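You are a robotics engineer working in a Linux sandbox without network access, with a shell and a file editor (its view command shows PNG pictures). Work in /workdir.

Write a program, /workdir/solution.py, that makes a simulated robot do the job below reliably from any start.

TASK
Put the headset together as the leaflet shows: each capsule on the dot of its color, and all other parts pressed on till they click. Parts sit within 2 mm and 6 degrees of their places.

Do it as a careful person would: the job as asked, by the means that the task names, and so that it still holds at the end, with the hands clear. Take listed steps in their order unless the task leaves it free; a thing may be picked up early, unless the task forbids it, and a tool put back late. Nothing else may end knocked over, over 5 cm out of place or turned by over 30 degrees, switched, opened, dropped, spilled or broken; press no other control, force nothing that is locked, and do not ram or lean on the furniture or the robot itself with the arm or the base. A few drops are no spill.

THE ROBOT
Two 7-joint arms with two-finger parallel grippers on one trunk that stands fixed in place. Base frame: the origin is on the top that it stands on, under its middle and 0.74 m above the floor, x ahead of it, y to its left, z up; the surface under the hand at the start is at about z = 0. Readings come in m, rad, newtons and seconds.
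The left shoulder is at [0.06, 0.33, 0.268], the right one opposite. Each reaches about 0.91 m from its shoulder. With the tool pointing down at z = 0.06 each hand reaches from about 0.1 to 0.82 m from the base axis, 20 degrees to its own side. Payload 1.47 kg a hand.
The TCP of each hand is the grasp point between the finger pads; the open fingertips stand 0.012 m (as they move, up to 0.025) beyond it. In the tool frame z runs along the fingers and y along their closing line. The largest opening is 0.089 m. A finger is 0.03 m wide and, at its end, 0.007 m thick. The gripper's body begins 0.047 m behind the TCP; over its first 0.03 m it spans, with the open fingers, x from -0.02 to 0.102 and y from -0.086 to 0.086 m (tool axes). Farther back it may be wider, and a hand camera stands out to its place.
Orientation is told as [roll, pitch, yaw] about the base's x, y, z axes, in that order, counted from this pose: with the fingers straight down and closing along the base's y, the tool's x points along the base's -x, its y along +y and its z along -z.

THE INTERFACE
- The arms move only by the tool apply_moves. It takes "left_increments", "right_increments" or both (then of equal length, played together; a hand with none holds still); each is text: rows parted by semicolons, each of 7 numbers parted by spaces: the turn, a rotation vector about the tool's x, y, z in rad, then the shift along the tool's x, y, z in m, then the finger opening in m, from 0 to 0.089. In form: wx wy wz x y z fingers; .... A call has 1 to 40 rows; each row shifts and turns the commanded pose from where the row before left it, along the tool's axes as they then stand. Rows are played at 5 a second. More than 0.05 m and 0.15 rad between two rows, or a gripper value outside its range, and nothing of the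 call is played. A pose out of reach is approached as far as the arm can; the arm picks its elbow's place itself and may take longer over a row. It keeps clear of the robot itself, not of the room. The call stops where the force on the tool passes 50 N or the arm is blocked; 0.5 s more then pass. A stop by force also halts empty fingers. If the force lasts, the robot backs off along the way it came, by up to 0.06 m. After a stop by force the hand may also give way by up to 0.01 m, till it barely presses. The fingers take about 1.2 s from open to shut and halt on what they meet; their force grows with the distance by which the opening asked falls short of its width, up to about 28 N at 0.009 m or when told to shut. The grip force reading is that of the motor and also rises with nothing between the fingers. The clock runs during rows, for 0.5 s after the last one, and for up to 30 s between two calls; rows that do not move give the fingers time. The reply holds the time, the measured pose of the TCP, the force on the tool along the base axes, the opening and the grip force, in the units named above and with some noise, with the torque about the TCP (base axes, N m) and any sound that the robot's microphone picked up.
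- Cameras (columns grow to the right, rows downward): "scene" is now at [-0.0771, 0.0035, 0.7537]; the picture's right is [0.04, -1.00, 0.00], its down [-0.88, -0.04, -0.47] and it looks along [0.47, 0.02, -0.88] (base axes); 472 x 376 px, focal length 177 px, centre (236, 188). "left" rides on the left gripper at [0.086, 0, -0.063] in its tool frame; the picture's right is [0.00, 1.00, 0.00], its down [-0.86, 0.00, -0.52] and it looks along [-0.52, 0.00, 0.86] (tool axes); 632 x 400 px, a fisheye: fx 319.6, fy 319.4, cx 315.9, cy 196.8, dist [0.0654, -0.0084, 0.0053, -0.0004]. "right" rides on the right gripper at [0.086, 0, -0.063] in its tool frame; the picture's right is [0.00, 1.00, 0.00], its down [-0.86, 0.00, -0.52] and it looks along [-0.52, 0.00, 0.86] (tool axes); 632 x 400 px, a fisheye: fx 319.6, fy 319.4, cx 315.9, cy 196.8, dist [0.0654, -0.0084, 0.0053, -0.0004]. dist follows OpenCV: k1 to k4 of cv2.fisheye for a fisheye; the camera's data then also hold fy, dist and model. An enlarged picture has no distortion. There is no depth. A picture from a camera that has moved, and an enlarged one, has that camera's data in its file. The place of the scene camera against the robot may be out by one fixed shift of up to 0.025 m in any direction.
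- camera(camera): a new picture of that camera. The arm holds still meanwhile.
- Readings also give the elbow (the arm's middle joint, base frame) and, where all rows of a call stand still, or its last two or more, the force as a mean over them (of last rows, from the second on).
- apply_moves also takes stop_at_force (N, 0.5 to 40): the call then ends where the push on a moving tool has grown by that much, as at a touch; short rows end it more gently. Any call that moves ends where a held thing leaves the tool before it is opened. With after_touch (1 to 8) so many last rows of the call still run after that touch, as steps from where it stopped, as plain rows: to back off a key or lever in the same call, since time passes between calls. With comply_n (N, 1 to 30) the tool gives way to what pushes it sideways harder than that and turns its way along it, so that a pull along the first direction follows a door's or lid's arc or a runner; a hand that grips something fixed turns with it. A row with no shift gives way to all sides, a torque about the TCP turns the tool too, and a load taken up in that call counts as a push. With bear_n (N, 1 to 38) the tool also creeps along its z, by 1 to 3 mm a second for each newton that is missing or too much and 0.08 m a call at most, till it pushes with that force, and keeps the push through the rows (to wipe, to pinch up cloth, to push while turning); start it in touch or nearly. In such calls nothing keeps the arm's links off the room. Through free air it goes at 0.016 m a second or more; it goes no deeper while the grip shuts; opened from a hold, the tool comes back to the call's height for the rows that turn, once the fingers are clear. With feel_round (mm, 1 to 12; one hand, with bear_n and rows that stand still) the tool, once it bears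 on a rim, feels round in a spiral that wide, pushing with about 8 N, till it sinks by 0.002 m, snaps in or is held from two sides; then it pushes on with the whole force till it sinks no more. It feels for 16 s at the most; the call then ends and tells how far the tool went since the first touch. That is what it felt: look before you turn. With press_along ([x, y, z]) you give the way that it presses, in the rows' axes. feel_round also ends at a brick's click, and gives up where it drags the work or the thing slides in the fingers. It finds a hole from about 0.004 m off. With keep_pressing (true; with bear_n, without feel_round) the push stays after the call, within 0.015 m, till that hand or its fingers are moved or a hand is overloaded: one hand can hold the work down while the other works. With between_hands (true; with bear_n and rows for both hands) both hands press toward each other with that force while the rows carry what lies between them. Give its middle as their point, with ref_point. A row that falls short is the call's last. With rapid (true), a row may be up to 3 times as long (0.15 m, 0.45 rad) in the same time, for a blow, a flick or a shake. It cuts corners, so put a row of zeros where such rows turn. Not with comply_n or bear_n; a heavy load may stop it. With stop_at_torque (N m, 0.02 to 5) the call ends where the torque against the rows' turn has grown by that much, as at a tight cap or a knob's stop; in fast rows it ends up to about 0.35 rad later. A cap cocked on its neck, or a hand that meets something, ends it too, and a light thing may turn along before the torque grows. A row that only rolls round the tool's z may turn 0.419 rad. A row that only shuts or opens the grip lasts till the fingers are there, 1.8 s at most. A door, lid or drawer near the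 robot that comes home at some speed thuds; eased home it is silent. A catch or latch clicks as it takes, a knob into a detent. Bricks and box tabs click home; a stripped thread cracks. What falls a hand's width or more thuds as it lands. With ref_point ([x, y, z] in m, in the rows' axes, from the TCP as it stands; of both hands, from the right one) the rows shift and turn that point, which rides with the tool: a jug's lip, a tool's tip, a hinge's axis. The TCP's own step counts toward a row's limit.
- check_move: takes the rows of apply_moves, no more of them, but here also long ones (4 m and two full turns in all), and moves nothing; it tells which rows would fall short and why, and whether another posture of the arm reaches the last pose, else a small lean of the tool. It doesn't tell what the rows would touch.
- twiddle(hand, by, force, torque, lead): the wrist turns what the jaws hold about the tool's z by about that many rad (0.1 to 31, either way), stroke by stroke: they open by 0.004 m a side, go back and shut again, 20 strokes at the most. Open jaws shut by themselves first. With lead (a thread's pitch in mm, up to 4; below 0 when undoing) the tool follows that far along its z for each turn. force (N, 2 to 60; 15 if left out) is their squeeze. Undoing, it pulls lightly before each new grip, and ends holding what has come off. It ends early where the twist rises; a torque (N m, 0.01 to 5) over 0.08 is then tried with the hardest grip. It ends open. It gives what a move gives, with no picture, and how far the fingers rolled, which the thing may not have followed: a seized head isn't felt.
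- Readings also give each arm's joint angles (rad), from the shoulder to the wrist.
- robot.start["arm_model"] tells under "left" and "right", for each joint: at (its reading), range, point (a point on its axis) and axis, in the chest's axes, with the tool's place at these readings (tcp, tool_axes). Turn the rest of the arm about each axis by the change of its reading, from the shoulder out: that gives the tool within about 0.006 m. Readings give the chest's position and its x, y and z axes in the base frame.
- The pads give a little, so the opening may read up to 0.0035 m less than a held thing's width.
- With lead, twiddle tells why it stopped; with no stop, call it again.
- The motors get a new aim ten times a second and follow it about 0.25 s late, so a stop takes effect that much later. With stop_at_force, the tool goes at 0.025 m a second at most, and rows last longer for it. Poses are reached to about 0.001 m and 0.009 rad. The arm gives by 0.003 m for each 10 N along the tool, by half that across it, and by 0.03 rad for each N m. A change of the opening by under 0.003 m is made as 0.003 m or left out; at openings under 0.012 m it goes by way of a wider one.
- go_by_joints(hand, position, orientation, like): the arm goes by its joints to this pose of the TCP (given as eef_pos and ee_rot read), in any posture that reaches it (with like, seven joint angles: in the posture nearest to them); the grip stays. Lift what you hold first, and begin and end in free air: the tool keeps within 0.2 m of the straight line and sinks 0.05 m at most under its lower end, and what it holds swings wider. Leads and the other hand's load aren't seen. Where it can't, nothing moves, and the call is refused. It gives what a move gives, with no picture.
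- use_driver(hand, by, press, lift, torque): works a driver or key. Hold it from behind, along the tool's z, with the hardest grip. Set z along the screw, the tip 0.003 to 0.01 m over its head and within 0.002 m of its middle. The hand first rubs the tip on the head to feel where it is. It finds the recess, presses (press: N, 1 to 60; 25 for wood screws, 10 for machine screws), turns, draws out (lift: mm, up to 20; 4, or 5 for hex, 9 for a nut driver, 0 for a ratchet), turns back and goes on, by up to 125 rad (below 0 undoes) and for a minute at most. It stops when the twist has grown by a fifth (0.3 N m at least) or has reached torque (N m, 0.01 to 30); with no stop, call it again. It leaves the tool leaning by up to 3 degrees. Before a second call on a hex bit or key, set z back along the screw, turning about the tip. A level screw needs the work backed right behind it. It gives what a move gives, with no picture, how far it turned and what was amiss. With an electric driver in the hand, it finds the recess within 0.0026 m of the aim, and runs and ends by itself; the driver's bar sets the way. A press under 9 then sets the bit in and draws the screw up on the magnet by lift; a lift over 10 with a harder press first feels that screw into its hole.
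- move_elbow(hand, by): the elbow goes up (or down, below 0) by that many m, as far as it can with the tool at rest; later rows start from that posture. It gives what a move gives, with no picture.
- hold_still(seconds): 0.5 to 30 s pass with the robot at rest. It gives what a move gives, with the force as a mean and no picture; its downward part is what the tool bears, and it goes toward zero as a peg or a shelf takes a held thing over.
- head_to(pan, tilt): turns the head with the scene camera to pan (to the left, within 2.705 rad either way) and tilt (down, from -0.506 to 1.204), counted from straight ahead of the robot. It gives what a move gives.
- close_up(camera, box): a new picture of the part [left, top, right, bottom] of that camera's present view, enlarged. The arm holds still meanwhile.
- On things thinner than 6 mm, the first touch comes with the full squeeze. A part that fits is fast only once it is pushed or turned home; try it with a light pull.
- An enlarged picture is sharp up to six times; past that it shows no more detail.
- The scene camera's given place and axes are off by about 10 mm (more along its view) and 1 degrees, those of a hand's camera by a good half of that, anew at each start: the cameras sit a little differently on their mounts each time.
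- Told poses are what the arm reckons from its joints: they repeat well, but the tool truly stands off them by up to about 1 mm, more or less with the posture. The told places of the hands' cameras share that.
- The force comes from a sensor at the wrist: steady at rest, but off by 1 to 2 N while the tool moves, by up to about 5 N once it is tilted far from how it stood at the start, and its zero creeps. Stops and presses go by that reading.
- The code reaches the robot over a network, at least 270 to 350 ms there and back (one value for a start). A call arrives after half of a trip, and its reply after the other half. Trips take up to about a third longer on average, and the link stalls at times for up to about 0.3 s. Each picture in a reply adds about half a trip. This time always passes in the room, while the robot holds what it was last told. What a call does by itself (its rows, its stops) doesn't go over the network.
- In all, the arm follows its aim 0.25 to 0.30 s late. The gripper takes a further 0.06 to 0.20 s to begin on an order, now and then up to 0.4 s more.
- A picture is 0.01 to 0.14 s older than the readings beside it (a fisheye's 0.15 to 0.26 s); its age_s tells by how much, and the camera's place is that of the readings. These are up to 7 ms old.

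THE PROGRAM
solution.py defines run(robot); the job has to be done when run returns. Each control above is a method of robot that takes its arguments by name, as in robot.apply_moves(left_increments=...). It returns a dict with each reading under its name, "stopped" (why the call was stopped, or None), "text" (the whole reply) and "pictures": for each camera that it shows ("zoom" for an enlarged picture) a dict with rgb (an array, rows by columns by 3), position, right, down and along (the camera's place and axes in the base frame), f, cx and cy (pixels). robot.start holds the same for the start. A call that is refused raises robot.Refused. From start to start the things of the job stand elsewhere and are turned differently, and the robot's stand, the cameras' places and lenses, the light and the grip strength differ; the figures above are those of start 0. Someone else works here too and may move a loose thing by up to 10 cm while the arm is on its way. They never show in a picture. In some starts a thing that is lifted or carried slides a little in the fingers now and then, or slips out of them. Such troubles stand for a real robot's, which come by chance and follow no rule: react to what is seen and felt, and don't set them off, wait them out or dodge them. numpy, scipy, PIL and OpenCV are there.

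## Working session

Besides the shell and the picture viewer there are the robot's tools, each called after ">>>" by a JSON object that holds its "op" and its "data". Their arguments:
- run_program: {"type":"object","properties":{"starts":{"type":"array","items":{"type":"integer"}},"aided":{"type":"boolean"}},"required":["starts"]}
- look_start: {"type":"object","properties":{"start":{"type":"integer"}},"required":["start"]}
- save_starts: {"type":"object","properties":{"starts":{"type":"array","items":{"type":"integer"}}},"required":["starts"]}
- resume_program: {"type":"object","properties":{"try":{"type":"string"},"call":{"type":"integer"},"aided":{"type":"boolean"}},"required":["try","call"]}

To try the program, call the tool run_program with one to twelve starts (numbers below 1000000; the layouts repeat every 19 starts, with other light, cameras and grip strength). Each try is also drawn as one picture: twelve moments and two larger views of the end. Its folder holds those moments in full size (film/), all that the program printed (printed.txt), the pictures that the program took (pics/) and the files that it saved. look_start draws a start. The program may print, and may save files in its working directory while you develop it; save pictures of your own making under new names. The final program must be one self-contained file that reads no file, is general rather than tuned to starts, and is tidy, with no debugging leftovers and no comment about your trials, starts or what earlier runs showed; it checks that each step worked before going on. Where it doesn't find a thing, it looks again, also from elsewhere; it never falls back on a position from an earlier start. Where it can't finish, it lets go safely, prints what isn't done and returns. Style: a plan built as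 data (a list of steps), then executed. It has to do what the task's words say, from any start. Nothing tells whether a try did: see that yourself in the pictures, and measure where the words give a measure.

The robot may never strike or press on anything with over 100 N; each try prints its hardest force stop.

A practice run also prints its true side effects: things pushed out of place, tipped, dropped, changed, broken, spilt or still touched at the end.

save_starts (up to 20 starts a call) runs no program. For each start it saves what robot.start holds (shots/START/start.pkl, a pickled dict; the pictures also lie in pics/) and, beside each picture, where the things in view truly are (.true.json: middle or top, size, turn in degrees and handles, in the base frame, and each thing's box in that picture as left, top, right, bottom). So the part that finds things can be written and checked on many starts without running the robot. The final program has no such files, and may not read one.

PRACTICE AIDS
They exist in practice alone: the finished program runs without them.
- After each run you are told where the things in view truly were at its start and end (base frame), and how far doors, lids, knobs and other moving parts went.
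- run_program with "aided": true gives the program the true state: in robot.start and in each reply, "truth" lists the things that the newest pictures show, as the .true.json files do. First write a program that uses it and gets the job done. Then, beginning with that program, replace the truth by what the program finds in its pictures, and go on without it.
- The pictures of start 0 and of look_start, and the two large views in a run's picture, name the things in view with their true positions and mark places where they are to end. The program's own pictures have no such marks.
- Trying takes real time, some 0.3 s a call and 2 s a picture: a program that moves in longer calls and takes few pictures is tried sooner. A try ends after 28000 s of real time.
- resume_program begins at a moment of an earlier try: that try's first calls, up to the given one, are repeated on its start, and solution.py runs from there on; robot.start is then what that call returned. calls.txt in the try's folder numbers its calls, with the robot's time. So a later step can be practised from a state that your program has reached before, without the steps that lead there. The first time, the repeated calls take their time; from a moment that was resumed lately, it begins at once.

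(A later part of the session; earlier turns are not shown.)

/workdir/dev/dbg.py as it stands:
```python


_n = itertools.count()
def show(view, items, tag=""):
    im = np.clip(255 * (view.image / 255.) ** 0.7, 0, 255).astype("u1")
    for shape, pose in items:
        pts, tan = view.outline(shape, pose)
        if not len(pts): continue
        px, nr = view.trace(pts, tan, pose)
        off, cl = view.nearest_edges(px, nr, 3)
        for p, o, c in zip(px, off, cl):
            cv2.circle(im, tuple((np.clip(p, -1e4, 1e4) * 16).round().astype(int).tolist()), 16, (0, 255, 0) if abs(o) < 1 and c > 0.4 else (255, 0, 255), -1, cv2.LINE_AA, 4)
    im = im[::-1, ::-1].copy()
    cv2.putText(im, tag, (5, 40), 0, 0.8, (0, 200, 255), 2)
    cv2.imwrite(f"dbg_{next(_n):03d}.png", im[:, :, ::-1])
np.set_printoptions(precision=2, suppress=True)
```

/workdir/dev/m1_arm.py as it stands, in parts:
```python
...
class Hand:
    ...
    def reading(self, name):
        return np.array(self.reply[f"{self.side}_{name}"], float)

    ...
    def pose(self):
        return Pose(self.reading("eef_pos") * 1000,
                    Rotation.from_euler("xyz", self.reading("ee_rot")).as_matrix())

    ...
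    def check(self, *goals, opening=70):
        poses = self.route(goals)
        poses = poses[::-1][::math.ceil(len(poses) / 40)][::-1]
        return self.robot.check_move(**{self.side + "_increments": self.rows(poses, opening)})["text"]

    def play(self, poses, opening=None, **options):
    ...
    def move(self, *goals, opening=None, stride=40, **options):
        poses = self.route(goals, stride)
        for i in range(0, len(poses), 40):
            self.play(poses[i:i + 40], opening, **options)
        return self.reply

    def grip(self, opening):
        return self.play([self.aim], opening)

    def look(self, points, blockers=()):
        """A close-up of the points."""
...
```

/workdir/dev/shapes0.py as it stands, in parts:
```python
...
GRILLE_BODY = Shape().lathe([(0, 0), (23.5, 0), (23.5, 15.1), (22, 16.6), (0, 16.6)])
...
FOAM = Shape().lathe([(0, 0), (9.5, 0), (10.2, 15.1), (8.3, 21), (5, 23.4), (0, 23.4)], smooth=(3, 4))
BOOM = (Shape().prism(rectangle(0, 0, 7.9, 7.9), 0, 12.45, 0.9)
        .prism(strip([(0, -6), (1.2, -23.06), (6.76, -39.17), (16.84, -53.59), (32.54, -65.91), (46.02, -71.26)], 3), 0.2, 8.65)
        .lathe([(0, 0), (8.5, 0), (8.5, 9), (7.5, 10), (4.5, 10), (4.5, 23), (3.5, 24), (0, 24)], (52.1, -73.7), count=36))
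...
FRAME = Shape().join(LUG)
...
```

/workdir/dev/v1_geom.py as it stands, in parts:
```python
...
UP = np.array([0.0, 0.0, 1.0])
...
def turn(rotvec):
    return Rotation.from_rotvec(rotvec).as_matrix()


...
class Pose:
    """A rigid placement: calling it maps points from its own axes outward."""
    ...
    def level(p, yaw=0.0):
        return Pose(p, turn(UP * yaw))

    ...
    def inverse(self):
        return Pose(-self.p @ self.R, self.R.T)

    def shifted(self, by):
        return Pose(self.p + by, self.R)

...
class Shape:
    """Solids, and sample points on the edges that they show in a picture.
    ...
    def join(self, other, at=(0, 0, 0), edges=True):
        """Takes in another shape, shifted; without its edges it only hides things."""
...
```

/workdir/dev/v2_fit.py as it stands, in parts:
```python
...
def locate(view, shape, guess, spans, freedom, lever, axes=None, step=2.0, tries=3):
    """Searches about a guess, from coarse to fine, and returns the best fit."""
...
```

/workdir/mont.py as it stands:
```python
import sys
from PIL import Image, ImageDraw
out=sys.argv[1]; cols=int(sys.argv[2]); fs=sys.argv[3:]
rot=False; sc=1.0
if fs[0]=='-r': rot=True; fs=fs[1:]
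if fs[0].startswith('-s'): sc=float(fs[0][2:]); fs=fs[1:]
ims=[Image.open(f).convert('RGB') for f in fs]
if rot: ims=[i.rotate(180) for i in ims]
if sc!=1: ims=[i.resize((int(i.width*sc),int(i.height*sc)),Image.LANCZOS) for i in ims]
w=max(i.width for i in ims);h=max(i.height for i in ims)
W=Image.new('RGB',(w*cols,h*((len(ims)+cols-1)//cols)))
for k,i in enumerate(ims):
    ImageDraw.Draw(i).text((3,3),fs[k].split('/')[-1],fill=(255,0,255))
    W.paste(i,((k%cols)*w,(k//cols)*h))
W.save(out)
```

View /tmp/m.png

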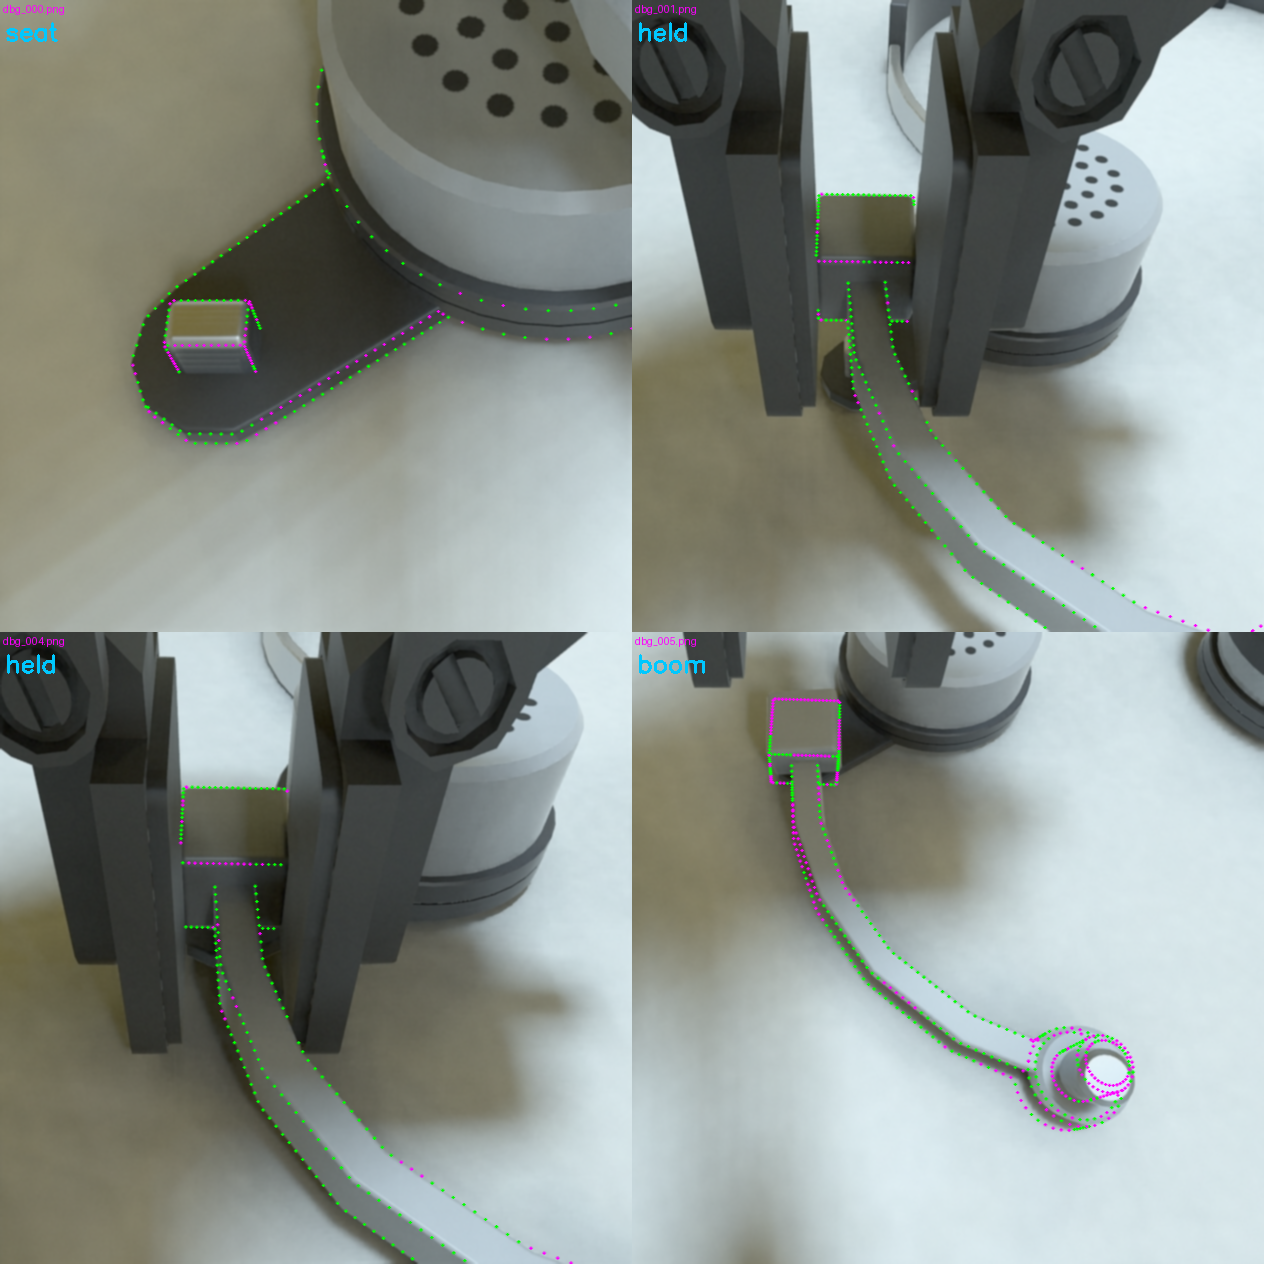

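```bash
cd /workdir
cat > dev/x6.py <<'E'


def ball(p, r): return np.array(p) + r * np.vstack([np.eye(3), -np.eye(3)])
def run(robot):
    h, R = Hand(robot, "left"), Hand(robot, "right")
    h.asked = 0
    h.mount = Pose([2.84, -1.16, 13.52], turn(np.array([0.55, -0.82, -0.13]) * 0.01))
    F = Pose.level([331.4, 5.3, 0], -1.521)
    held = Pose.level([17.7, -0.4, -27.4], -np.pi / 2)
    def measure(held):
        g = h.pose * held
        v = h.look(ball(g([13, -25, 8]), 55))
        f = locate(v, BOOM, g, [2, 1, 0, 0, 0, 0.02], [5, 5, 0.05, 0.003, 0.003, 0.03], 50, h.pose.R, step=1)
        now = h.pose.inverse() * f.pose
        print("held", held.p, "->", now.p, Rotation.from_matrix(now.R).as_euler("zyx", degrees=True), f.quality, f.count); show(v, [(BOOM, f.pose)], "held")
        return now
    held = measure(held)
    start = h.aim
    h.move(start.shifted(UP * 100), Pose.level([380, 120, 250], 0))
    g = Pose([380, 120, 250], turn([-1.1, 0, 0]))
    h.move(g)
    block = (h.pose * held).p
    Rr = turn(UP * np.pi / 2) @ turn([0, -0.9, 0])
    cam = Pose([0, 0, 0], Rr) * R.camera
    goal = Pose(block - 180 * cam.R[:, 2] - cam.p, Rr)
    print("right goal", goal.p, R.check(goal))
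    R.move(Pose(goal.p + [0, -80, 30], Rr), goal)
    R.play([R.aim])
    R.look(ball(block, 30))
    R.look(ball(block, 12))
    R.move(Pose(goal.p + [0, -80, 30], Rr), Pose.level([330, -450, 330]))
    h.reply = R.reply
    h.move(Pose.level([380, 120, 250], 0), start.shifted(UP * 100))
    S = Shape().join(FRAME).join(GRILLE_BODY, (-50, 0, 9), False)
    def hand_for(block): return Pose.level(block.p - turn(UP * (block.yaw - held.yaw)) @ held.p, block.yaw - held.yaw)
    g = hand_for(F * Pose([-84, -27, 3]))
    h.move(g * Pose([10, -30, 25]))
    v = h.look(ball(F([-74, -18, 3]), 32), [(BOOM, h.pose * held)])
    f = locate(v, S, F, [5, 5, 0, 0, 0, 0.03], [5, 5, 0.1, 0, 0, 0.05], 60)
    print("frame", f.pose.p, f.pose.yaw, f.quality, f.count); show(v, [(S, f.pose)], "seat")
    F = f.pose
    h.move(g.shifted(UP * 25))
    held = measure(held)
    goal = hand_for(F * Pose([-84, -27, 3]))
    print("goal", goal.p)
    bias = np.zeros(3)
    for _ in range(4):
        h.move(goal.shifted(bias + UP * 20), goal.shifted(bias + UP * 9), stride=4)
        e = (h.pose.p - goal.p) * [1, 1, 0]
        if np.linalg.norm(e) < 0.3: break
        bias = bias - e
    for _ in range(22):
        h.play([h.aim.shifted(-UP)] * 2)
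        print("  block", (F.inverse() * h.pose * held).p - [-84, -27, 0])
        if "heard" in h.reply or h.reading("ft_force")[2] > 25: break
    measure(held)
    h.move(Pose.level([*h.aim.p[:2], h.pose.p[2]], h.aim.yaw))
    h.grip(21)
    h.move(goal.shifted(UP * 60))
    h.move(goal.shifted(UP * 60))
    g = F * Pose([-84, -27, 3])
    v = h.look(ball(g([26, -37, 8]), 62))
    f = locate(v, BOOM, g, [3, 3, 3, 0, 0, 0.03], [5, 5, 5, 0.05, 0.05, 0.05], 50, step=1)
    print("boom", f.pose.p, Rotation.from_matrix(f.pose.R).as_euler("zyx", degrees=True), f.quality); show(v, [(BOOM, f.pose)], "boom")
E
cd dev; cat v1_geom.py v2_fit.py shapes0.py m1_arm.py dbg.py x6.py > ../solution.py
```

```text
(no output)
```

>>> {"op": "resume_program", "data": {"try": "010_start0", "call": 209}}

```text
start 0: the program ran to its end; ended at 380 s after 34 calls; force stops 0; side effects: none; picture: runs/014_start0/film.png
truly, at the start (base frame, m): headset frame middle [0.395, 0.019, 0.009], turned -89.0 degrees; blue speaker capsule middle [0.187, -0.134, 0.009], turned 113.0 degrees; red speaker capsule middle [0.255, 0.237, 0.009], turned 66.0 degrees; speaker grille middle [0.327, -0.118, 0.008], turned 78.0 degrees; ear cushion middle [0.335, 0.202, 0.008], turned -130.0 degrees; speaker grille middle [0.48, -0.251, 0.008], turned -62.0 degrees; ear cushion middle [0.16, -0.242, 0.008], turned -151.0 degrees; microphone boom middle [0.5, 0.349, 0.012], turned -83.0 degrees; foam windscreen middle [0.373, -0.193, 0.012], turned 4.0 degrees; headset leaflet middle [0.622, 0.022, 0.133], turned -90.0 degrees
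truly, at the end (base frame, m): headset frame middle [0.394, 0.016, 0.009], turned -87.0 degrees; speaker grille middle [0.332, -0.046, 0.018], turned 77.0 degrees; ear cushion middle [0.332, -0.046, 0.027], turned -144.0 degrees; speaker grille middle [0.328, 0.054, 0.018], turned -61.0 degrees; ear cushion middle [0.16, -0.242, 0.008], turned -151.0 degrees; microphone boom middle [0.264, 0.058, 0.015], turned -86.0 degrees; foam windscreen middle [0.373, -0.193, 0.012], turned 4.0 degrees; headset leaflet middle [0.622, 0.022, 0.133], turned -90.0 degrees
F[-0.3 -0.3  0.3] T[ 0.03 -0.04  0.01] w16.0 g28.1 
held [ 17.23  -0.69 -27.4 ] -> [ 17.81  -0.54 -27.39] [-91.97  -0.03  -0.01] 0.48352681371940215 329
goal [282.32  87.04  30.39]
  358.8 left p[282.6  87.   38.6] err[ 0.3 -0.  -0.8] tilt0.003 F[-0.3  0.   0.2] T[ 0.   -0.05  0.  ] w16.0 g27.6 
  360.1 left p[282.3  87.1  37.6] err[-0.   0.1 -0.8] tilt0.003 F[-0.2  0.   0.4] T[-0.01 -0.03  0.  ] w16.0 g28.3 
  block [-0.01 -0.1  10.16]
  361.4 left p[282.3  87.   36.4] err[-0. -0. -1.] tilt0.003 F[-0.1  0.1  0.4] T[-0.01 -0.02  0.  ] w16.0 g27.9 
  block [ 0.09 -0.11  8.96]
  362.7 left p[282.4  87.   35.4] err[ 0.1 -0.  -1. ] tilt0.003 F[-0.1 -0.3  0.4] T[ 0.   -0.04  0.  ] w16.0 g27.7 
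  block [ 0.09 -0.01  7.96]
  364.0 left p[282.4  87.   34.5] err[ 0.1 -0.  -0.9] tilt0.003 F[-0.2 -0.1  0.8] T[-0.01 -0.01  0.  ] w16.0 g27.8 
  block [ 0.09 -0.01  7.06]
  365.4 left p[282.4  86.9  34.1] err[ 0.1 -0.1 -0.3] tilt0.005 F[-0.2  0.2  1.9] T[0.02 0.04 0.  ] w16.0 g28.2 
  block [ 0.2  -0.07  6.62]
  366.6 left p[282.3  86.4  33.5] err[-0.  -0.6  0.1] tilt0.005 F[-0.5 -0.1  2.1] T[-0.02  0.05  0.01] w16.0 g27.7 
  block [ 0.69 -0.19  6.02]
  367.9 left p[282.6  86.4  32.7] err[ 0.3 -0.6  0.3] tilt0.005 F[-0.7 -0.1  2. ] T[-0.01  0.04  0.01] w16.0 g27.6 
  block [0.7  0.11 5.22]
  369.3 left p[282.8  86.   32.3] err[ 0.5 -1.   0.9] tilt0.005 F[-1.4  1.5  6.1] T[0.05 0.06 0.02] w16.0 g28.1 
  block [1.06 0.29 4.82]
  370.6 left p[283.9  85.7  31.8] err[ 1.6 -1.3  1.4] tilt0.003 F[-1.5  2.4 10.1] T[ 0.04 -0.02  0.03] w16.0 g27.8 
  block [1.46 1.43 4.36]
  371.9 left p[284.5  83.9  31.6] err[ 2.2 -3.1  2.2] tilt0.002 F[-3.1  3.8 18.2] T[ 0.09 -0.11  0.04] w16.0 g27.8 
  block [3.25 2.09 4.24]
  373.3 left p[284.9  83.8  30.2] err[ 2.6 -3.2  1.8] tilt0.002 F[-3.7  2.6 18.1] T[ 0.09 -0.1   0.03] w16.0 g27.8  heard: snap ('heard', 'snap')
  block [3.4  2.48 2.84]
held [ 17.81  -0.54 -27.39] -> [ 17.4  -0.6 -27.4] [-90.3   -0.09   0.01] 0.7217544071364458 333
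  375.2 left p[282.7  86.4  30.3] err[ 0.4 -0.6  0.1] tilt0.002 F[0.5 0.  1.2] T[0.02 0.02 0.01] w16.0 g28.0 
  376.5 left p[282.5  86.6  29.4] err[ 0.2 -0.4 -0.8] tilt0.002 F[-0.2 -0.1  0.2] T[ 0.   -0.02  0.  ] w21.1 g0.0 
  377.8 left p[282.1  86.2  89.2] err[-0.2 -0.8 -1.2] tilt0.005 F[0. 0. 0.] T[-0.01  0.    0.  ] w21.1 g0.0 
  378.9 left p[282.4  86.3  89.5] err[ 0.1 -0.7 -0.9] tilt0.003 F[0.1 0.  0.1] T[-0.01  0.01  0.  ] w21.1 g0.0 
boom [300.2   86.61   2.94] [-85.64  -0.19  -0.01] 0.8106856728591061
```

```bash
cd /workdir; head -24 runs/014_start0/printed.txt | cut -c1-200; ls runs/014_start0/pics; python3 mont.py /tmp/m.png 2 -r $(ls runs/014_start0/pics/*zoom.png | sed -n 2,3p)
```

```text
held [ 17.7  -0.4 -27.4] -> [ 17.23  -0.69 -27.4 ] [-91.63  -0.03   0.01] 0.47206185707922593 326
  330.2 left p[380.8 119.3 249.3] err[ 0.8 -0.7 -0.7] tilt0.003 F[0.  0.1 0.1] T[-0.02 -0.01  0.  ] w16.0 g27.6 
  332.7 left p[380.  119.  249.1] err[ 0.  -1.  -0.9] tilt1.103 F[-0.3  0.1  0.6] T[ 0.08 -0.03  0.05] w16.0 g27.8 
right goal [397.71  19.92 288.4 ] every row is in reach
  341.6 right p[398.5  20.8 289.2] err[0.8 0.9 0.8] tilt0.902 F[-0.3 -0.1  0.2] T[ 0.02 -0.03 -0.03] w74.9 g0.1 
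  342.7 right p[398.2  20.4 289.2] err[0.5 0.5 0.8] tilt0.904 F[-0.4 -0.2  0.1] T[ 0.02 -0.03 -0.03] w74.9 g0.0 
  348.3 right p[ 330.7 -449.8  330. ] err[0.7 0.2 0. ] tilt0.005 F[-0.6 -0.1  0. ] T[ 0.02 -0.06  0.01] w74.9 g0.1 
  351.6 left p[283.7 108.1 178. ] err[ 0.   0.4 -0.1] tilt0.004 F[-0.2  0.   0.2] T[ 0.   -0.03  0.  ] w16.0 g27.7 
  353.3 left p[295.6  57.8  55.2] err[ 0.3 -0.3 -0.2] tilt0.003 F[-0.2 -0.1  0. ] T[ 0.01 -0.04  0.  ] w16.0 g27.8 
frame [330.88   5.22   0.  ] -1.5256296277667636 0.680853022875746 143
  356.1 left p[282.6  86.6  54.8] err[-0.4 -0.6 -0.6] tilt0.004 F[-0.3 -0.3  0.3] T[ 0.03 -0.04  0.01] w16.0 g28.1 
held [ 17.23  -0.69 -27.4 ] -> [ 17.81  -0.54 -27.39] [-91.97  -0.03  -0.01] 0.48352681371940215 329
goal [282.32  87.04  30.39]
  358.8 left p[282.6  87.   38.6] err[ 0.3 -0.  -0.8] tilt0.003 F[-0.3  0.   0.2] T[ 0.   -0.05  0.  ] w16.0 g27.6 
  360.1 left p[282.3  87.1  37.6] err[-0.   0.1 -0.8] tilt0.003 F[-0.2  0.   0.4] T[-0.01 -0.03  0.  ] w16.0 g28.3 
  block [-0.01 -0.1  10.16]
  361.4 left p[282.3  87.   36.4] err[-0. -0. -1.] tilt0.003 F[-0.1  0.1  0.4] T[-0.01 -0.02  0.  ] w16.0 g27.9 
  block [ 0.09 -0.11  8.96]
  362.7 left p[282.4  87.   35.4] err[ 0.1 -0.  -1. ] tilt0.003 F[-0.1 -0.3  0.4] T[ 0.   -0.04  0.  ] w16.0 g27.7 
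  block [ 0.09 -0.01  7.96]
  364.0 left p[282.4  87.   34.5] err[ 0.1 -0.  -0.9] tilt0.003 F[-0.2 -0.1  0.8] T[-0.01 -0.01  0.  ] w16.0 g27.8 
  block [ 0.09 -0.01  7.06]
  365.4 left p[282.4  86.9  34.1] err[ 0.1 -0.1 -0.3] tilt0.005 F[-0.2  0.2  1.9] T[0.02 0.04 0.  ] w16.0 g28.2 
  block [ 0.2  -0.07  6.62]
250_zoom.json
250_zoom.png
251_left.json
251_left.png
252_right.json
252_right.png
253_zoom.json
253_zoom.png
260_zoom.json
260_zoom.png
261_zoom.json
261_zoom.png
265_zoom.json
265_zoom.png
267_zoom.json
267_zoom.png
281_zoom.json
281_zoom.png
286_zoom.json
286_zoom.png
```

View /tmp/m.png

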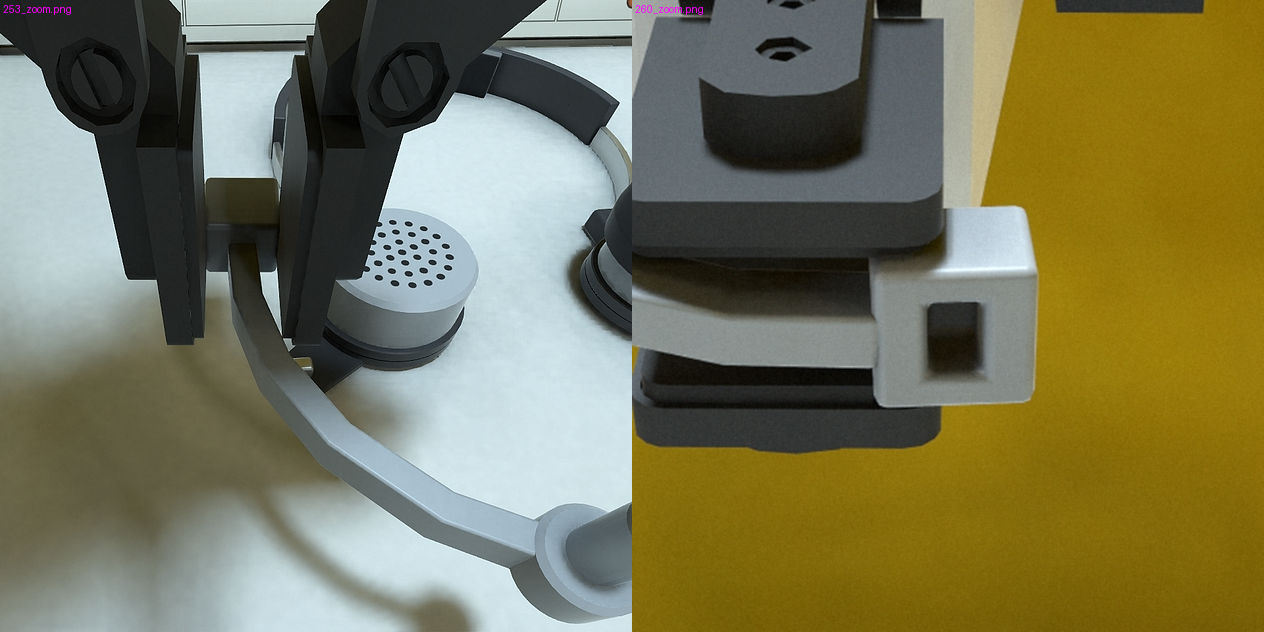

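```bash
cd /workdir
cat > dev/x7.py <<'E'


def ball(p, r): return np.array(p) + r * np.vstack([np.eye(3), -np.eye(3)])
def run(robot):
    h = Hand(robot, "left")
    h.mount = Pose([2.84, -1.16, 13.52], turn(np.array([0.55, -0.82, -0.13]) * 0.01))
    B = Pose.level([300.2, 86.6, 2.8], np.radians(-85.64))
    h.move(Pose.level([373, -193, 100], 0), Pose.level([373, -193, 60], 0), opening=36)
    v = h.look(ball([373, -193, 12], 22))
    f = locate(v, FOAM, Pose([373, -193, 0]), [4, 4, 0, 0, 0, 0], [5, 5, 0.1, 0, 0, 0], 10)
    print("foam", f.pose.p, f.quality); show(v, [(FOAM, f.pose)], "foam")
    goal = Pose.level(f.pose.p + UP * (4 + 25.4), 0)
    h.move(goal.shifted(UP * 20), goal)
    for w in (19, 16, 13, 10, 0):
        h.grip(w)
        h.play([h.aim] * 2)
        h.look(ball(f.pose.p + UP * 12, 22))
    h.grip(26)
    h.look(ball(f.pose.p + UP * 12, 22))
    h.grip(16)
    held = h.pose.inverse() * f.pose
    def measure(held):
        g = h.pose * held
        v = h.look(ball(g([0, 0, 12]), 22))
        f = locate(v, FOAM, g, [3, 1, 0, 0, 0, 0], [5, 5, 0.1, 0.003, 0.003, 0], 10, h.pose.R, step=1)
        now = h.pose.inverse() * f.pose
        print("held", held.p, "->", now.p, Rotation.from_matrix(now.R).as_euler("zyx", degrees=True), f.quality, f.count); show(v, [(FOAM, f.pose)], "held")
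        return now
    held = measure(held)
    pin = B([52.1, -73.7, 10])
    h.move(goal.shifted(UP * 60), Pose.level(pin + [10, 0, 75], 0))
    v = h.look(ball(pin + UP * 5, 30), [(FOAM, h.pose * held)])
    f = locate(v, BOOM, B, [3, 3, 0, 0, 0, 0], [5, 5, 0.1, 0, 0, 0.02], 50)
    print("boom", f.pose.p, f.pose.yaw, f.quality); show(v, [(BOOM, f.pose)], "pin")
    held = measure(held)
    pin = f.pose([52.1, -73.7, 10])
    goal = Pose.level(pin - held.p, 0)
    bias = np.zeros(3)
    for _ in range(4):
        h.move(goal.shifted(bias + UP * 28), goal.shifted(bias + UP * 16), stride=4)
        e = (h.pose.p - goal.p) * [1, 1, 0]
        if np.linalg.norm(e) < 0.3: break
        bias = bias - e
    for _ in range(18):
        h.play([h.aim.shifted(-UP)] * 2)
        print("  foam", (h.pose * held).p - pin)
        if "heard" in h.reply or h.reading("ft_force")[2] > 6: break
    h.look(ball(pin + UP * 12, 25))
    h.grip(28)
    h.move(goal.shifted(UP * 40))
    h.look(ball(pin + UP * 12, 25))
    h.grip(0)
    h.move(Pose.level(pin + UP * (23.4 + 24.4 + 8), 0), stride=5)
    for _ in range(25):
        h.play([h.aim.shifted(-UP)] * 2)
        print("  top", h.pose.p - pin - UP * 24.4)
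        if "heard" in h.reply or h.reading("ft_force")[2] > 25: break
    h.move(goal.shifted(UP * 50))
    h.move(goal.shifted(UP * 50), opening=40)
    h.look(ball(pin + UP * 12, 25))
E
cd dev; cat v1_geom.py v2_fit.py shapes0.py m1_arm.py dbg.py x7.py > ../solution.py; tail -2 ../runs/014_start0/calls.txt
```

```text
242 378.9 s apply_moves
243 379.3 s close_up
```

>>> {"op": "resume_program", "data": {"try": "014_start0", "call": 243}}

```text
start 0: the program ran to its end; ended at 488 s after 81 calls; force stops 0; side effects: none; picture: runs/015_start0/film.png
truly, at the start (base frame, m): headset frame middle [0.395, 0.019, 0.009], turned -89.0 degrees; blue speaker capsule middle [0.187, -0.134, 0.009], turned 113.0 degrees; red speaker capsule middle [0.255, 0.237, 0.009], turned 66.0 degrees; speaker grille middle [0.327, -0.118, 0.008], turned 78.0 degrees; ear cushion middle [0.335, 0.202, 0.008], turned -130.0 degrees; speaker grille middle [0.48, -0.251, 0.008], turned -62.0 degrees; ear cushion middle [0.16, -0.242, 0.008], turned -151.0 degrees; microphone boom middle [0.5, 0.349, 0.012], turned -83.0 degrees; foam windscreen middle [0.373, -0.193, 0.012], turned 4.0 degrees; headset leaflet middle [0.622, 0.022, 0.133], turned -90.0 degrees
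truly, at the end (base frame, m): headset frame middle [0.391, 0.013, 0.009], turned -88.0 degrees; speaker grille middle [0.329, -0.047, 0.018], turned 77.0 degrees; ear cushion middle [0.329, -0.047, 0.027], turned -145.0 degrees; speaker grille middle [0.326, 0.053, 0.018], turned -62.0 degrees; ear cushion middle [0.16, -0.242, 0.008], turned -151.0 degrees; microphone boom middle [0.262, 0.057, 0.015], turned -86.0 degrees; foam windscreen middle [0.281, 0.039, 0.01], turned 101.0 degrees; headset leaflet middle [0.622, 0.022, 0.133], turned -90.0 degrees
0.01] w0.0 g22.6 
  top [ 1.08  0.28 22.88]
  464.2 left p[231.4  29.3  58.1] err[ 1.   0.2 -0.5] tilt0.002 F[-0.2 -0.1  0.5] T[ 0.   -0.04  0.  ] w0.0 g22.4 
  top [ 0.98  0.18 20.88]
  465.5 left p[231.4  29.3  56.9] err[ 1.   0.2 -0.7] tilt0.002 F[-0.2 -0.1  0.5] T[ 0.01 -0.03  0.  ] w0.0 g23.1 
  top [ 0.98  0.18 19.68]
  466.9 left p[231.3  29.2  57. ] err[0.9 0.1 0.4] tilt0.002 F[-0.2 -0.1  0.5] T[ 0.   -0.03  0.  ] w0.0 g22.4 
  top [ 0.88  0.08 19.78]
  468.2 left p[231.2  29.4  56.1] err[0.8 0.3 0.5] tilt0.002 F[-0.2 -0.1  0.4] T[ 0.01 -0.02  0.01] w0.0 g22.4 
  top [ 0.78  0.28 18.88]
  469.6 left p[231.2  29.3  55.2] err[0.8 0.2 0.6] tilt0.002 F[-0.1 -0.1  0.4] T[ 0.   -0.01  0.01] w0.0 g23.1 
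  top [ 0.78  0.18 17.98]
  470.9 left p[231.5  29.4  54.1] err[1.1 0.3 0.5] tilt0.002 F[-0.2  0.   0.4] T[ 0.   -0.03  0.  ] w0.0 g23.2 
  top [ 1.08  0.28 16.88]
  472.3 left p[231.5  29.1  53.1] err[ 1.1 -0.   0.5] tilt0.002 F[-0.2 -0.1  0.4] T[ 0.   -0.03  0.  ] w0.0 g23.1 
  top [ 1.08 -0.02 15.88]
  473.6 left p[231.2  29.4  52.2] err[0.8 0.3 0.6] tilt0.002 F[-0.2 -0.1  0.4] T[ 0.02 -0.04  0.  ] w0.0 g22.4 
  top [ 0.78  0.28 14.98]
  474.9 left p[231.6  29.   51.3] err[ 1.2 -0.1  0.7] tilt0.000 F[-0.6 -0.3  1.3] T[-0.01 -0.02  0.  ] w0.0 g22.6 
  top [ 1.18 -0.12 14.08]
  476.2 left p[231.3  29.   49.8] err[ 0.9 -0.1  0.2] tilt0.000 F[-0.7 -0.3  1.5] T[0.01 0.   0.  ] w0.0 g22.1 
  top [ 0.88 -0.12 12.58]
  477.5 left p[231.1  28.8  48.9] err[ 0.7 -0.3  0.3] tilt0.002 F[-0.8 -0.1  1.5] T[0.02 0.   0.  ] w0.0 g22.0 
  top [ 0.68 -0.32 11.68]
  478.8 left p[231.1  28.5  48.6] err[ 0.7 -0.6  1. ] tilt0.000 F[-1.2 -0.5  3.9] T[ 0.03  0.01 -0.01] w0.0 g22.2 
  top [ 0.68 -0.62 11.38]
  480.1 left p[231.2  28.4  48.6] err[ 0.8 -0.7  2. ] tilt0.003 F[-2.3  2.5  9.5] T[0.08 0.04 0.01] w0.0 g22.6 
  top [ 0.78 -0.72 11.38]
  481.5 left p[231.6  27.7  48.5] err[ 1.2 -1.4  2.9] tilt0.003 F[-3.5  4.  14.2] T[0.08 0.05 0.01] w0.0 g21.9 
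  top [ 1.18 -1.42 11.28]
  482.9 left p[231.7  27.5  48.5] err[ 1.3 -1.6  3.9] tilt0.003 F[-3.5  5.9 18.7] T[ 0.13  0.07 -0.01] w0.0 g22.3 
  top [ 1.28 -1.62 11.28]
  484.2 left p[232.3  26.4  48.4] err[ 1.9 -2.7  4.8] tilt0.006 F[-4.3  7.6 24.6] T[0.19 0.12 0.01] w0.0 g22.1 
  top [ 1.88 -2.72 11.18]
  485.5 left p[230.7  28.3  92.1] err[ 0.5  0.1 -0.3] tilt0.003 F[-0.1 -0.1  0.3] T[ 0.   -0.01  0.  ] w0.0 g23.1 
  487.2 left p[230.6  28.3  92.1] err[ 0.4  0.1 -0.3] tilt0.002 F[-0.2 -0.1  0.2] T[ 0.   -0.03  0.  ] w40.2 g0.1
```

```bash
cd /workdir; cat runs/015_start0/printed.txt | cut -c1-170;  python3 mont.py /tmp/m.png 5 -r -s0.5 $(ls runs/015_start0/pics/*zoom.png | tail -n +2)
```

```text
  383.0 left p[ 373.4 -192.2   59.2] err[ 0.4  0.8 -0.8] tilt0.008 F[-0.1 -0.5  0. ] T[0.07 0.   0.01] w35.9 g0.1 
foam [ 373.81 -193.09   -0.02] 0.4120410325537875
  385.3 left p[ 374.2 -191.9   28.6] err[ 0.4  1.2 -0.8] tilt0.006 F[-0.1 -0.1  0.3] T[ 0.01 -0.01  0.  ] w35.9 g0.1 
  387.5 left p[ 374.1 -192.3   29.4] err[0.3 0.8 0. ] tilt0.006 F[-0.1  0.   0.4] T[ 0.   -0.02  0.01] w23.0 g1.4  stopped in row 1 (left hand): the held thing left the t
  388.8 left p[ 374.1 -192.3   29.4] err[0. 0. 0.] tilt0.006 F[ 0.  -0.1  0.5] T[0.   0.01 0.  ] w19.5 g1.0 
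  390.7 left p[ 374.1 -192.3   29.6] err[0.  0.  0.2] tilt0.006 F[ 0.  -0.1  0.9] T[0.01 0.   0.01] w16.8 g2.8 
  392.0 left p[ 374.1 -192.3   29.6] err[0.  0.  0.2] tilt0.006 F[ 0.1 -0.2  1.1] T[0.03 0.   0.  ] w16.8 g2.4 
  393.9 left p[ 374.1 -192.3   29.5] err[0.  0.  0.1] tilt0.006 F[-0.1 -0.1  0.6] T[0. 0. 0.] w14.8 g4.5 
  395.2 left p[ 374.1 -192.3   29.5] err[0.  0.  0.1] tilt0.006 F[ 0.1 -0.1  0.5] T[0.01 0.01 0.01] w14.8 g5.0 
  397.2 left p[ 374.1 -192.3   29.5] err[0.  0.  0.1] tilt0.006 F[ 0.1 -0.2  0.4] T[0.02 0.02 0.  ] w13.3 g9.1 
  398.5 left p[ 374.1 -192.3   29.5] err[0.  0.  0.1] tilt0.006 F[ 0.  -0.2  0.4] T[0.02 0.   0.  ] w13.3 g9.6 
  400.6 left p[ 374.1 -192.3   29.4] err[0. 0. 0.] tilt0.006 F[ 0.  -0.2  0.4] T[0.02 0.   0.  ] w11.3 g28.5 
  401.9 left p[ 374.1 -192.3   29.5] err[0.  0.  0.1] tilt0.006 F[ 0.1 -0.1  0.4] T[0.01 0.02 0.  ] w11.3 g27.3 
  404.0 left p[ 374.1 -192.3   29.4] err[0. 0. 0.] tilt0.006 F[ 0.  -0.1  0.4] T[0.01 0.   0.  ] w26.1 g0.1 
  405.9 left p[ 374.2 -192.3   29.6] err[0.1 0.  0.2] tilt0.006 F[ 0.1 -0.3  1. ] T[0.04 0.01 0.01] w17.2 g2.5 
held [ -0.28  -0.94 -29.61] -> [ -0.19   1.02 -29.62] [-0.17 -0.24 -0.27] 0.36898792492792576 83
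  410.2 left p[241.   28.5  87.8] err[ 0.3 -0.5  0. ] tilt0.002 F[ 0.  -0.3  0.2] T[ 0.04 -0.01  0.  ] w17.2 g2.2 
boom [299.85  86.79   2.82] -1.4929618472073158 0.7891752703347013
held [ -0.19   1.02 -29.62] -> [  0.18   0.94 -29.61] [-0.17 -0.26 -0.24] 0.3639652842196884 84
  415.4 left p[230.4  27.9  58.7] err[ 0.2 -0.3  0.3] tilt0.002 F[-0.1 -0.2  0.1] T[ 0.02 -0.02  0.  ] w17.2 g2.5 
  417.7 left p[230.4  28.6  58.9] err[0.3 0.1 0.5] tilt0.002 F[ 0.1 -0.2  0.3] T[0.02 0.   0.01] w17.2 g2.4 
  420.1 left p[230.5  28.1  59.2] err[0.6 0.  0.8] tilt0.002 F[-0.3 -0.1  0. ] T[ 0.01 -0.04  0.  ] w17.2 g2.1 
  421.3 left p[230.7  28.3  57.9] err[0.8 0.2 0.5] tilt0.002 F[-0.1 -0.2  0.3] T[ 0.03 -0.02  0.01] w17.2 g2.2 
  foam [ 0.39  0.15 15.47]
  422.6 left p[230.7  28.3  56.9] err[0.8 0.2 0.5] tilt0.002 F[-0.1 -0.2  0.4] T[ 0.02 -0.02  0.  ] w17.2 g2.5 
  foam [ 0.39  0.15 14.47]
  424.0 left p[230.9  28.2  55.9] err[1.  0.1 0.5] tilt0.002 F[-0.1 -0.1  1. ] T[ 0.02 -0.01  0.  ] w17.2 g2.5 
  foam [ 0.59  0.05 13.47]
  425.3 left p[230.5  28.1  54.3] err[ 0.6  0.  -0.1] tilt0.002 F[-0.3  0.1  1.3] T[0.04 0.01 0.  ] w17.2 g1.9 
  foam [ 0.19 -0.05 11.87]
  426.6 left p[230.6  28.2  53.7] err[0.7 0.1 0.3] tilt0.002 F[-0.1  0.3  1.3] T[0.04 0.   0.  ] w17.2 g1.8 
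  foam [ 0.29  0.05 11.27]
  428.0 left p[230.6  28.   52.9] err[ 0.7 -0.1  0.5] tilt0.002 F[-0.5 -0.5  1.4] T[0.04 0.01 0.  ] w17.2 g2.1 
  foam [ 0.29 -0.15 10.47]
  429.3 left p[230.7  28.   51.9] err[ 0.8 -0.1  0.5] tilt0.002 F[-0.7 -0.3  1.6] T[0.03 0.01 0.  ] w17.2 g1.5 
  foam [ 0.39 -0.15  9.47]
  430.6 left p[230.8  27.8  51.6] err[ 0.9 -0.3  1.2] tilt0.002 F[-0.7  0.6  3.3] T[0.05 0.02 0.  ] w17.2 g2.9 
  foam [ 0.5  -0.35  9.17]
  431.9 left p[230.7  27.3  50.6] err[ 0.8 -0.8  1.2] tilt0.002 F[-0.4  0.6  3.2] T[0.03 0.03 0.01] w17.2 g2.2 
  foam [ 0.4  -0.85  8.17]
  433.2 left p[230.8  27.2  49.7] err[ 0.9 -0.9  1.3] tilt0.002 F[-0.5 -0.2  3.9] T[0.03 0.02 0.01] w17.2 g2.1 
  foam [ 0.49 -0.98  7.27]
  434.6 left p[230.7  27.2  48.5] err[ 0.8 -0.9  1.1] tilt0.000 F[ 0.4 -0.6  3.5] T[ 0.   -0.01  0.  ] w17.2 g2.3 
  foam [ 0.46 -0.98  6.07]
  435.9 left p[230.8  27.2  47.5] err[ 0.9 -0.9  1.1] tilt0.002 F[-0.3 -0.7  3.7] T[0.   0.01 0.  ] w17.2 g2.9 
  foam [ 0.49 -0.98  5.07]
  437.2 left p[230.7  27.5  46.1] err[ 0.8 -0.6  0.7] tilt0.002 F[-0.3 -0.6  3.7] T[0.   0.03 0.01] w17.2 g2.4 
  foam [ 0.39 -0.68  3.67]
  438.5 left p[230.3  27.8  45. ] err[ 0.4 -0.3  0.6] tilt0.000 F[ 0.4 -0.4  3.5] T[-0.01 -0.03  0.  ] w17.2 g2.1 
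  foam [ 0.05 -0.38  2.57]
  439.9 left p[230.7  27.3  44.2] err[ 0.8 -0.8  0.8] tilt0.002 F[-0.6 -0.2  4. ] T[ 0.    0.01 -0.01] w17.2 g2.4 
  foam [ 0.4  -0.85  1.77]
  441.1 left p[230.7  27.6  42.7] err[ 0.8 -0.5  0.3] tilt0.002 F[-0.3 -0.4  3.7] T[0.   0.02 0.  ] w16.8 g1.8 
  foam [ 0.4  -0.58  0.27]
  442.5 left p[230.8  27.7  42.5] err[ 0.9 -0.4  1.1] tilt0.002 F[-0.1 -0.8  3.4] T[0.01 0.02 0.  ] w17.2 g2.2 
  foam [ 0.5  -0.48  0.07]
  443.8 left p[230.9  27.6  40.9] err[ 1.  -0.5  0.5] tilt0.002 F[-0.4  0.3  3.7] T[ 0.04 -0.01  0.  ] w17.2 g1.6 
  foam [ 0.59 -0.55 -1.53]
  446.0 left p[230.4  28.1  40.7] err[0.5 0.  0.3] tilt0.002 F[-0.1 -0.3  0.4] T[ 0.04 -0.02  0.  ] w28.1 g0.0 
  447.4 left p[231.4  28.2  82.3] err[ 1.2  0.  -0.1] tilt0.000 F[ 0.  -0.5 -0.1] T[ 0.05 -0.01  0.  ] w28.1 g0.1 
  449.5 left p[231.   28.5  82.7] err[0.8 0.3 0.3] tilt0.002 F[ 0.  -0.4  0.3] T[ 0.06 -0.01  0.  ] w0.0 g22.7 
  451.0 left p[231.   29.8  68.4] err[ 0.6  0.7 -0.2] tilt0.002 F[ 0.1 -0.6  0. ] T[0.07 0.   0.  ] w0.0 g23.1 
  452.3 left p[231.6  29.5  67.4] err[ 1.2  0.4 -0.2] tilt0.002 F[-0.1 -0.3  0.3] T[0.04 0.   0.  ] w0.0 g22.6 
  top [ 1.18  0.38 30.18]
  453.7 left p[231.5  29.4  66.1] err[ 1.1  0.3 -0.5] tilt0.002 F[ 0.1 -0.3  0.4] T[0.04 0.01 0.  ] w0.0 g22.9 
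  top [ 1.08  0.28 28.88]
  455.0 left p[231.4  29.7  65.3] err[ 1.   0.6 -0.3] tilt0.002 F[-0.1 -0.2  0.4] T[ 0.03 -0.02  0.  ] w0.0 g23.0 
  top [ 0.98  0.58 28.08]
  456.3 left p[231.5  29.5  64.3] err[ 1.1  0.4 -0.3] tilt0.002 F[-0.1 -0.2  0.4] T[ 0.03 -0.02  0.  ] w0.0 g22.4 
  top [ 1.08  0.38 27.08]
  457.6 left p[231.5  29.4  64.4] err[1.1 0.3 0.8] tilt0.002 F[-0.1 -0.2  0.3] T[ 0.02 -0.01  0.  ] w0.0 g22.6 
  top [ 1.08  0.28 27.18]
  458.9 left p[231.4  29.4  62. ] err[ 1.   0.3 -0.6] tilt0.002 F[-0.2 -0.2  0.4] T[ 0.03 -0.03  0.  ] w0.0 g22.5 
  top [ 0.98  0.28 24.78]
  460.2 left p[231.4  29.4  62.1] err[1.  0.3 0.5] tilt0.002 F[-0.1 -0.1  0.4] T[ 0.01 -0.03  0.  ] w0.0 g22.7 
  top [ 0.98  0.28 24.88]
  461.5 left p[231.6  29.3  60.9] err[1.2 0.2 0.3] tilt0.002 F[-0.2 -0.1  0.3] T[ 0.01 -0.02  0.01] w0.0 g22.8 
  top [ 1.18  0.18 23.68]
  462.8 left p[231.5  29.4  60.1] err[1.1 0.3 0.5] tilt0.002 F[-0.2 -0.3  0.4] T[ 0.04 -0.04  0.01] w0.0 g22.6 
  top [ 1.08  0.28 22.88]
  464.2 left p[231.4  29.3  58.1] err[ 1.   0.2 -0.5] tilt0.002 F[-0.2 -0.1  0.5] T[ 0.   -0.04  0.  ] w0.0 g22.4 
  top [ 0.98  0.18 20.88]
  465.5 left p[231.4  29.3  56.9] err[ 1.   0.2 -0.7] tilt0.002 F[-0.2 -0.1  0.5] T[ 0.01 -0.03  0.  ] w0.0 g23.1 
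  top [ 0.98  0.18 19.68]
  466.9 left p[231.3  29.2  57. ] err[0.9 0.1 0.4] tilt0.002 F[-0.2 -0.1  0.5] T[ 0.   -0.03  0.  ] w0.0 g22.4 
  top [ 0.88  0.08 19.78]
  468.2 left p[231.2  29.4  56.1] err[0.8 0.3 0.5] tilt0.002 F[-0.2 -0.1  0.4] T[ 0.01 -0.02  0.01] w0.0 g22.4 
  top [ 0.78  0.28 18.88]
  469.6 left p[231.2  29.3  55.2] err[0.8 0.2 0.6] tilt0.002 F[-0.1 -0.1  0.4] T[ 0.   -0.01  0.01] w0.0 g23.1 
  top [ 0.78  0.18 17.98]
  470.9 left p[231.5  29.4  54.1] err[1.1 0.3 0.5] tilt0.002 F[-0.2  0.   0.4] T[ 0.   -0.03  0.  ] w0.0 g23.2 
  top [ 1.08  0.28 16.88]
  472.3 left p[231.5  29.1  53.1] err[ 1.1 -0.   0.5] tilt0.002 F[-0.2 -0.1  0.4] T[ 0.   -0.03  0.  ] w0.0 g23.1 
  top [ 1.08 -0.02 15.88]
  473.6 left p[231.2  29.4  52.2] err[0.8 0.3 0.6] tilt0.002 F[-0.2 -0.1  0.4] T[ 0.02 -0.04  0.  ] w0.0 g22.4 
  top [ 0.78  0.28 14.98]
  474.9 left p[231.6  29.   51.3] err[ 1.2 -0.1  0.7] tilt0.000 F[-0.6 -0.3  1.3] T[-0.01 -0.02  0.  ] w0.0 g22.6 
  top [ 1.18 -0.12 14.08]
  476.2 left p[231.3  29.   49.8] err[ 0.9 -0.1  0.2] tilt0.000 F[-0.7 -0.3  1.5] T[0.01 0.   0.  ] w0.0 g22.1 
  top [ 0.88 -0.12 12.58]
  477.5 left p[231.1  28.8  48.9] err[ 0.7 -0.3  0.3] tilt0.002 F[-0.8 -0.1  1.5] T[0.02 0.   0.  ] w0.0 g22.0 
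  top [ 0.68 -0.32 11.68]
  478.8 left p[231.1  28.5  48.6] err[ 0.7 -0.6  1. ] tilt0.000 F[-1.2 -0.5  3.9] T[ 0.03  0.01 -0.01] w0.0 g22.2 
  top [ 0.68 -0.62 11.38]
  480.1 left p[231.2  28.4  48.6] err[ 0.8 -0.7  2. ] tilt0.003 F[-2.3  2.5  9.5] T[0.08 0.04 0.01] w0.0 g22.6 
  top [ 0.78 -0.72 11.38]
  481.5 left p[231.6  27.7  48.5] err[ 1.2 -1.4  2.9] tilt0.003 F[-3.5  4.  14.2] T[0.08 0.05 0.01] w0.0 g21.9 
  top [ 1.18 -1.42 11.28]
  482.9 left p[231.7  27.5  48.5] err[ 1.3 -1.6  3.9] tilt0.003 F[-3.5  5.9 18.7] T[ 0.13  0.07 -0.01] w0.0 g22.3 
  top [ 1.28 -1.62 11.28]
  484.2 left p[232.3  26.4  48.4] err[ 1.9 -2.7  4.8] tilt0.006 F[-4.3  7.6 24.6] T[0.19 0.12 0.01] w0.0 g22.1 
  top [ 1.88 -2.72 11.18]
  485.5 left p[230.7  28.3  92.1] err[ 0.5  0.1 -0.3] tilt0.003 F[-0.1 -0.1  0.3] T[ 0.   -0.01  0.  ] w0.0 g23.1 
  487.2 left p[230.6  28.3  92.1] err[ 0.4  0.1 -0.3] tilt0.002 F[-0.2 -0.1  0.2] T[ 0.   -0.03  0.  ] w40.2 g0.1 
```

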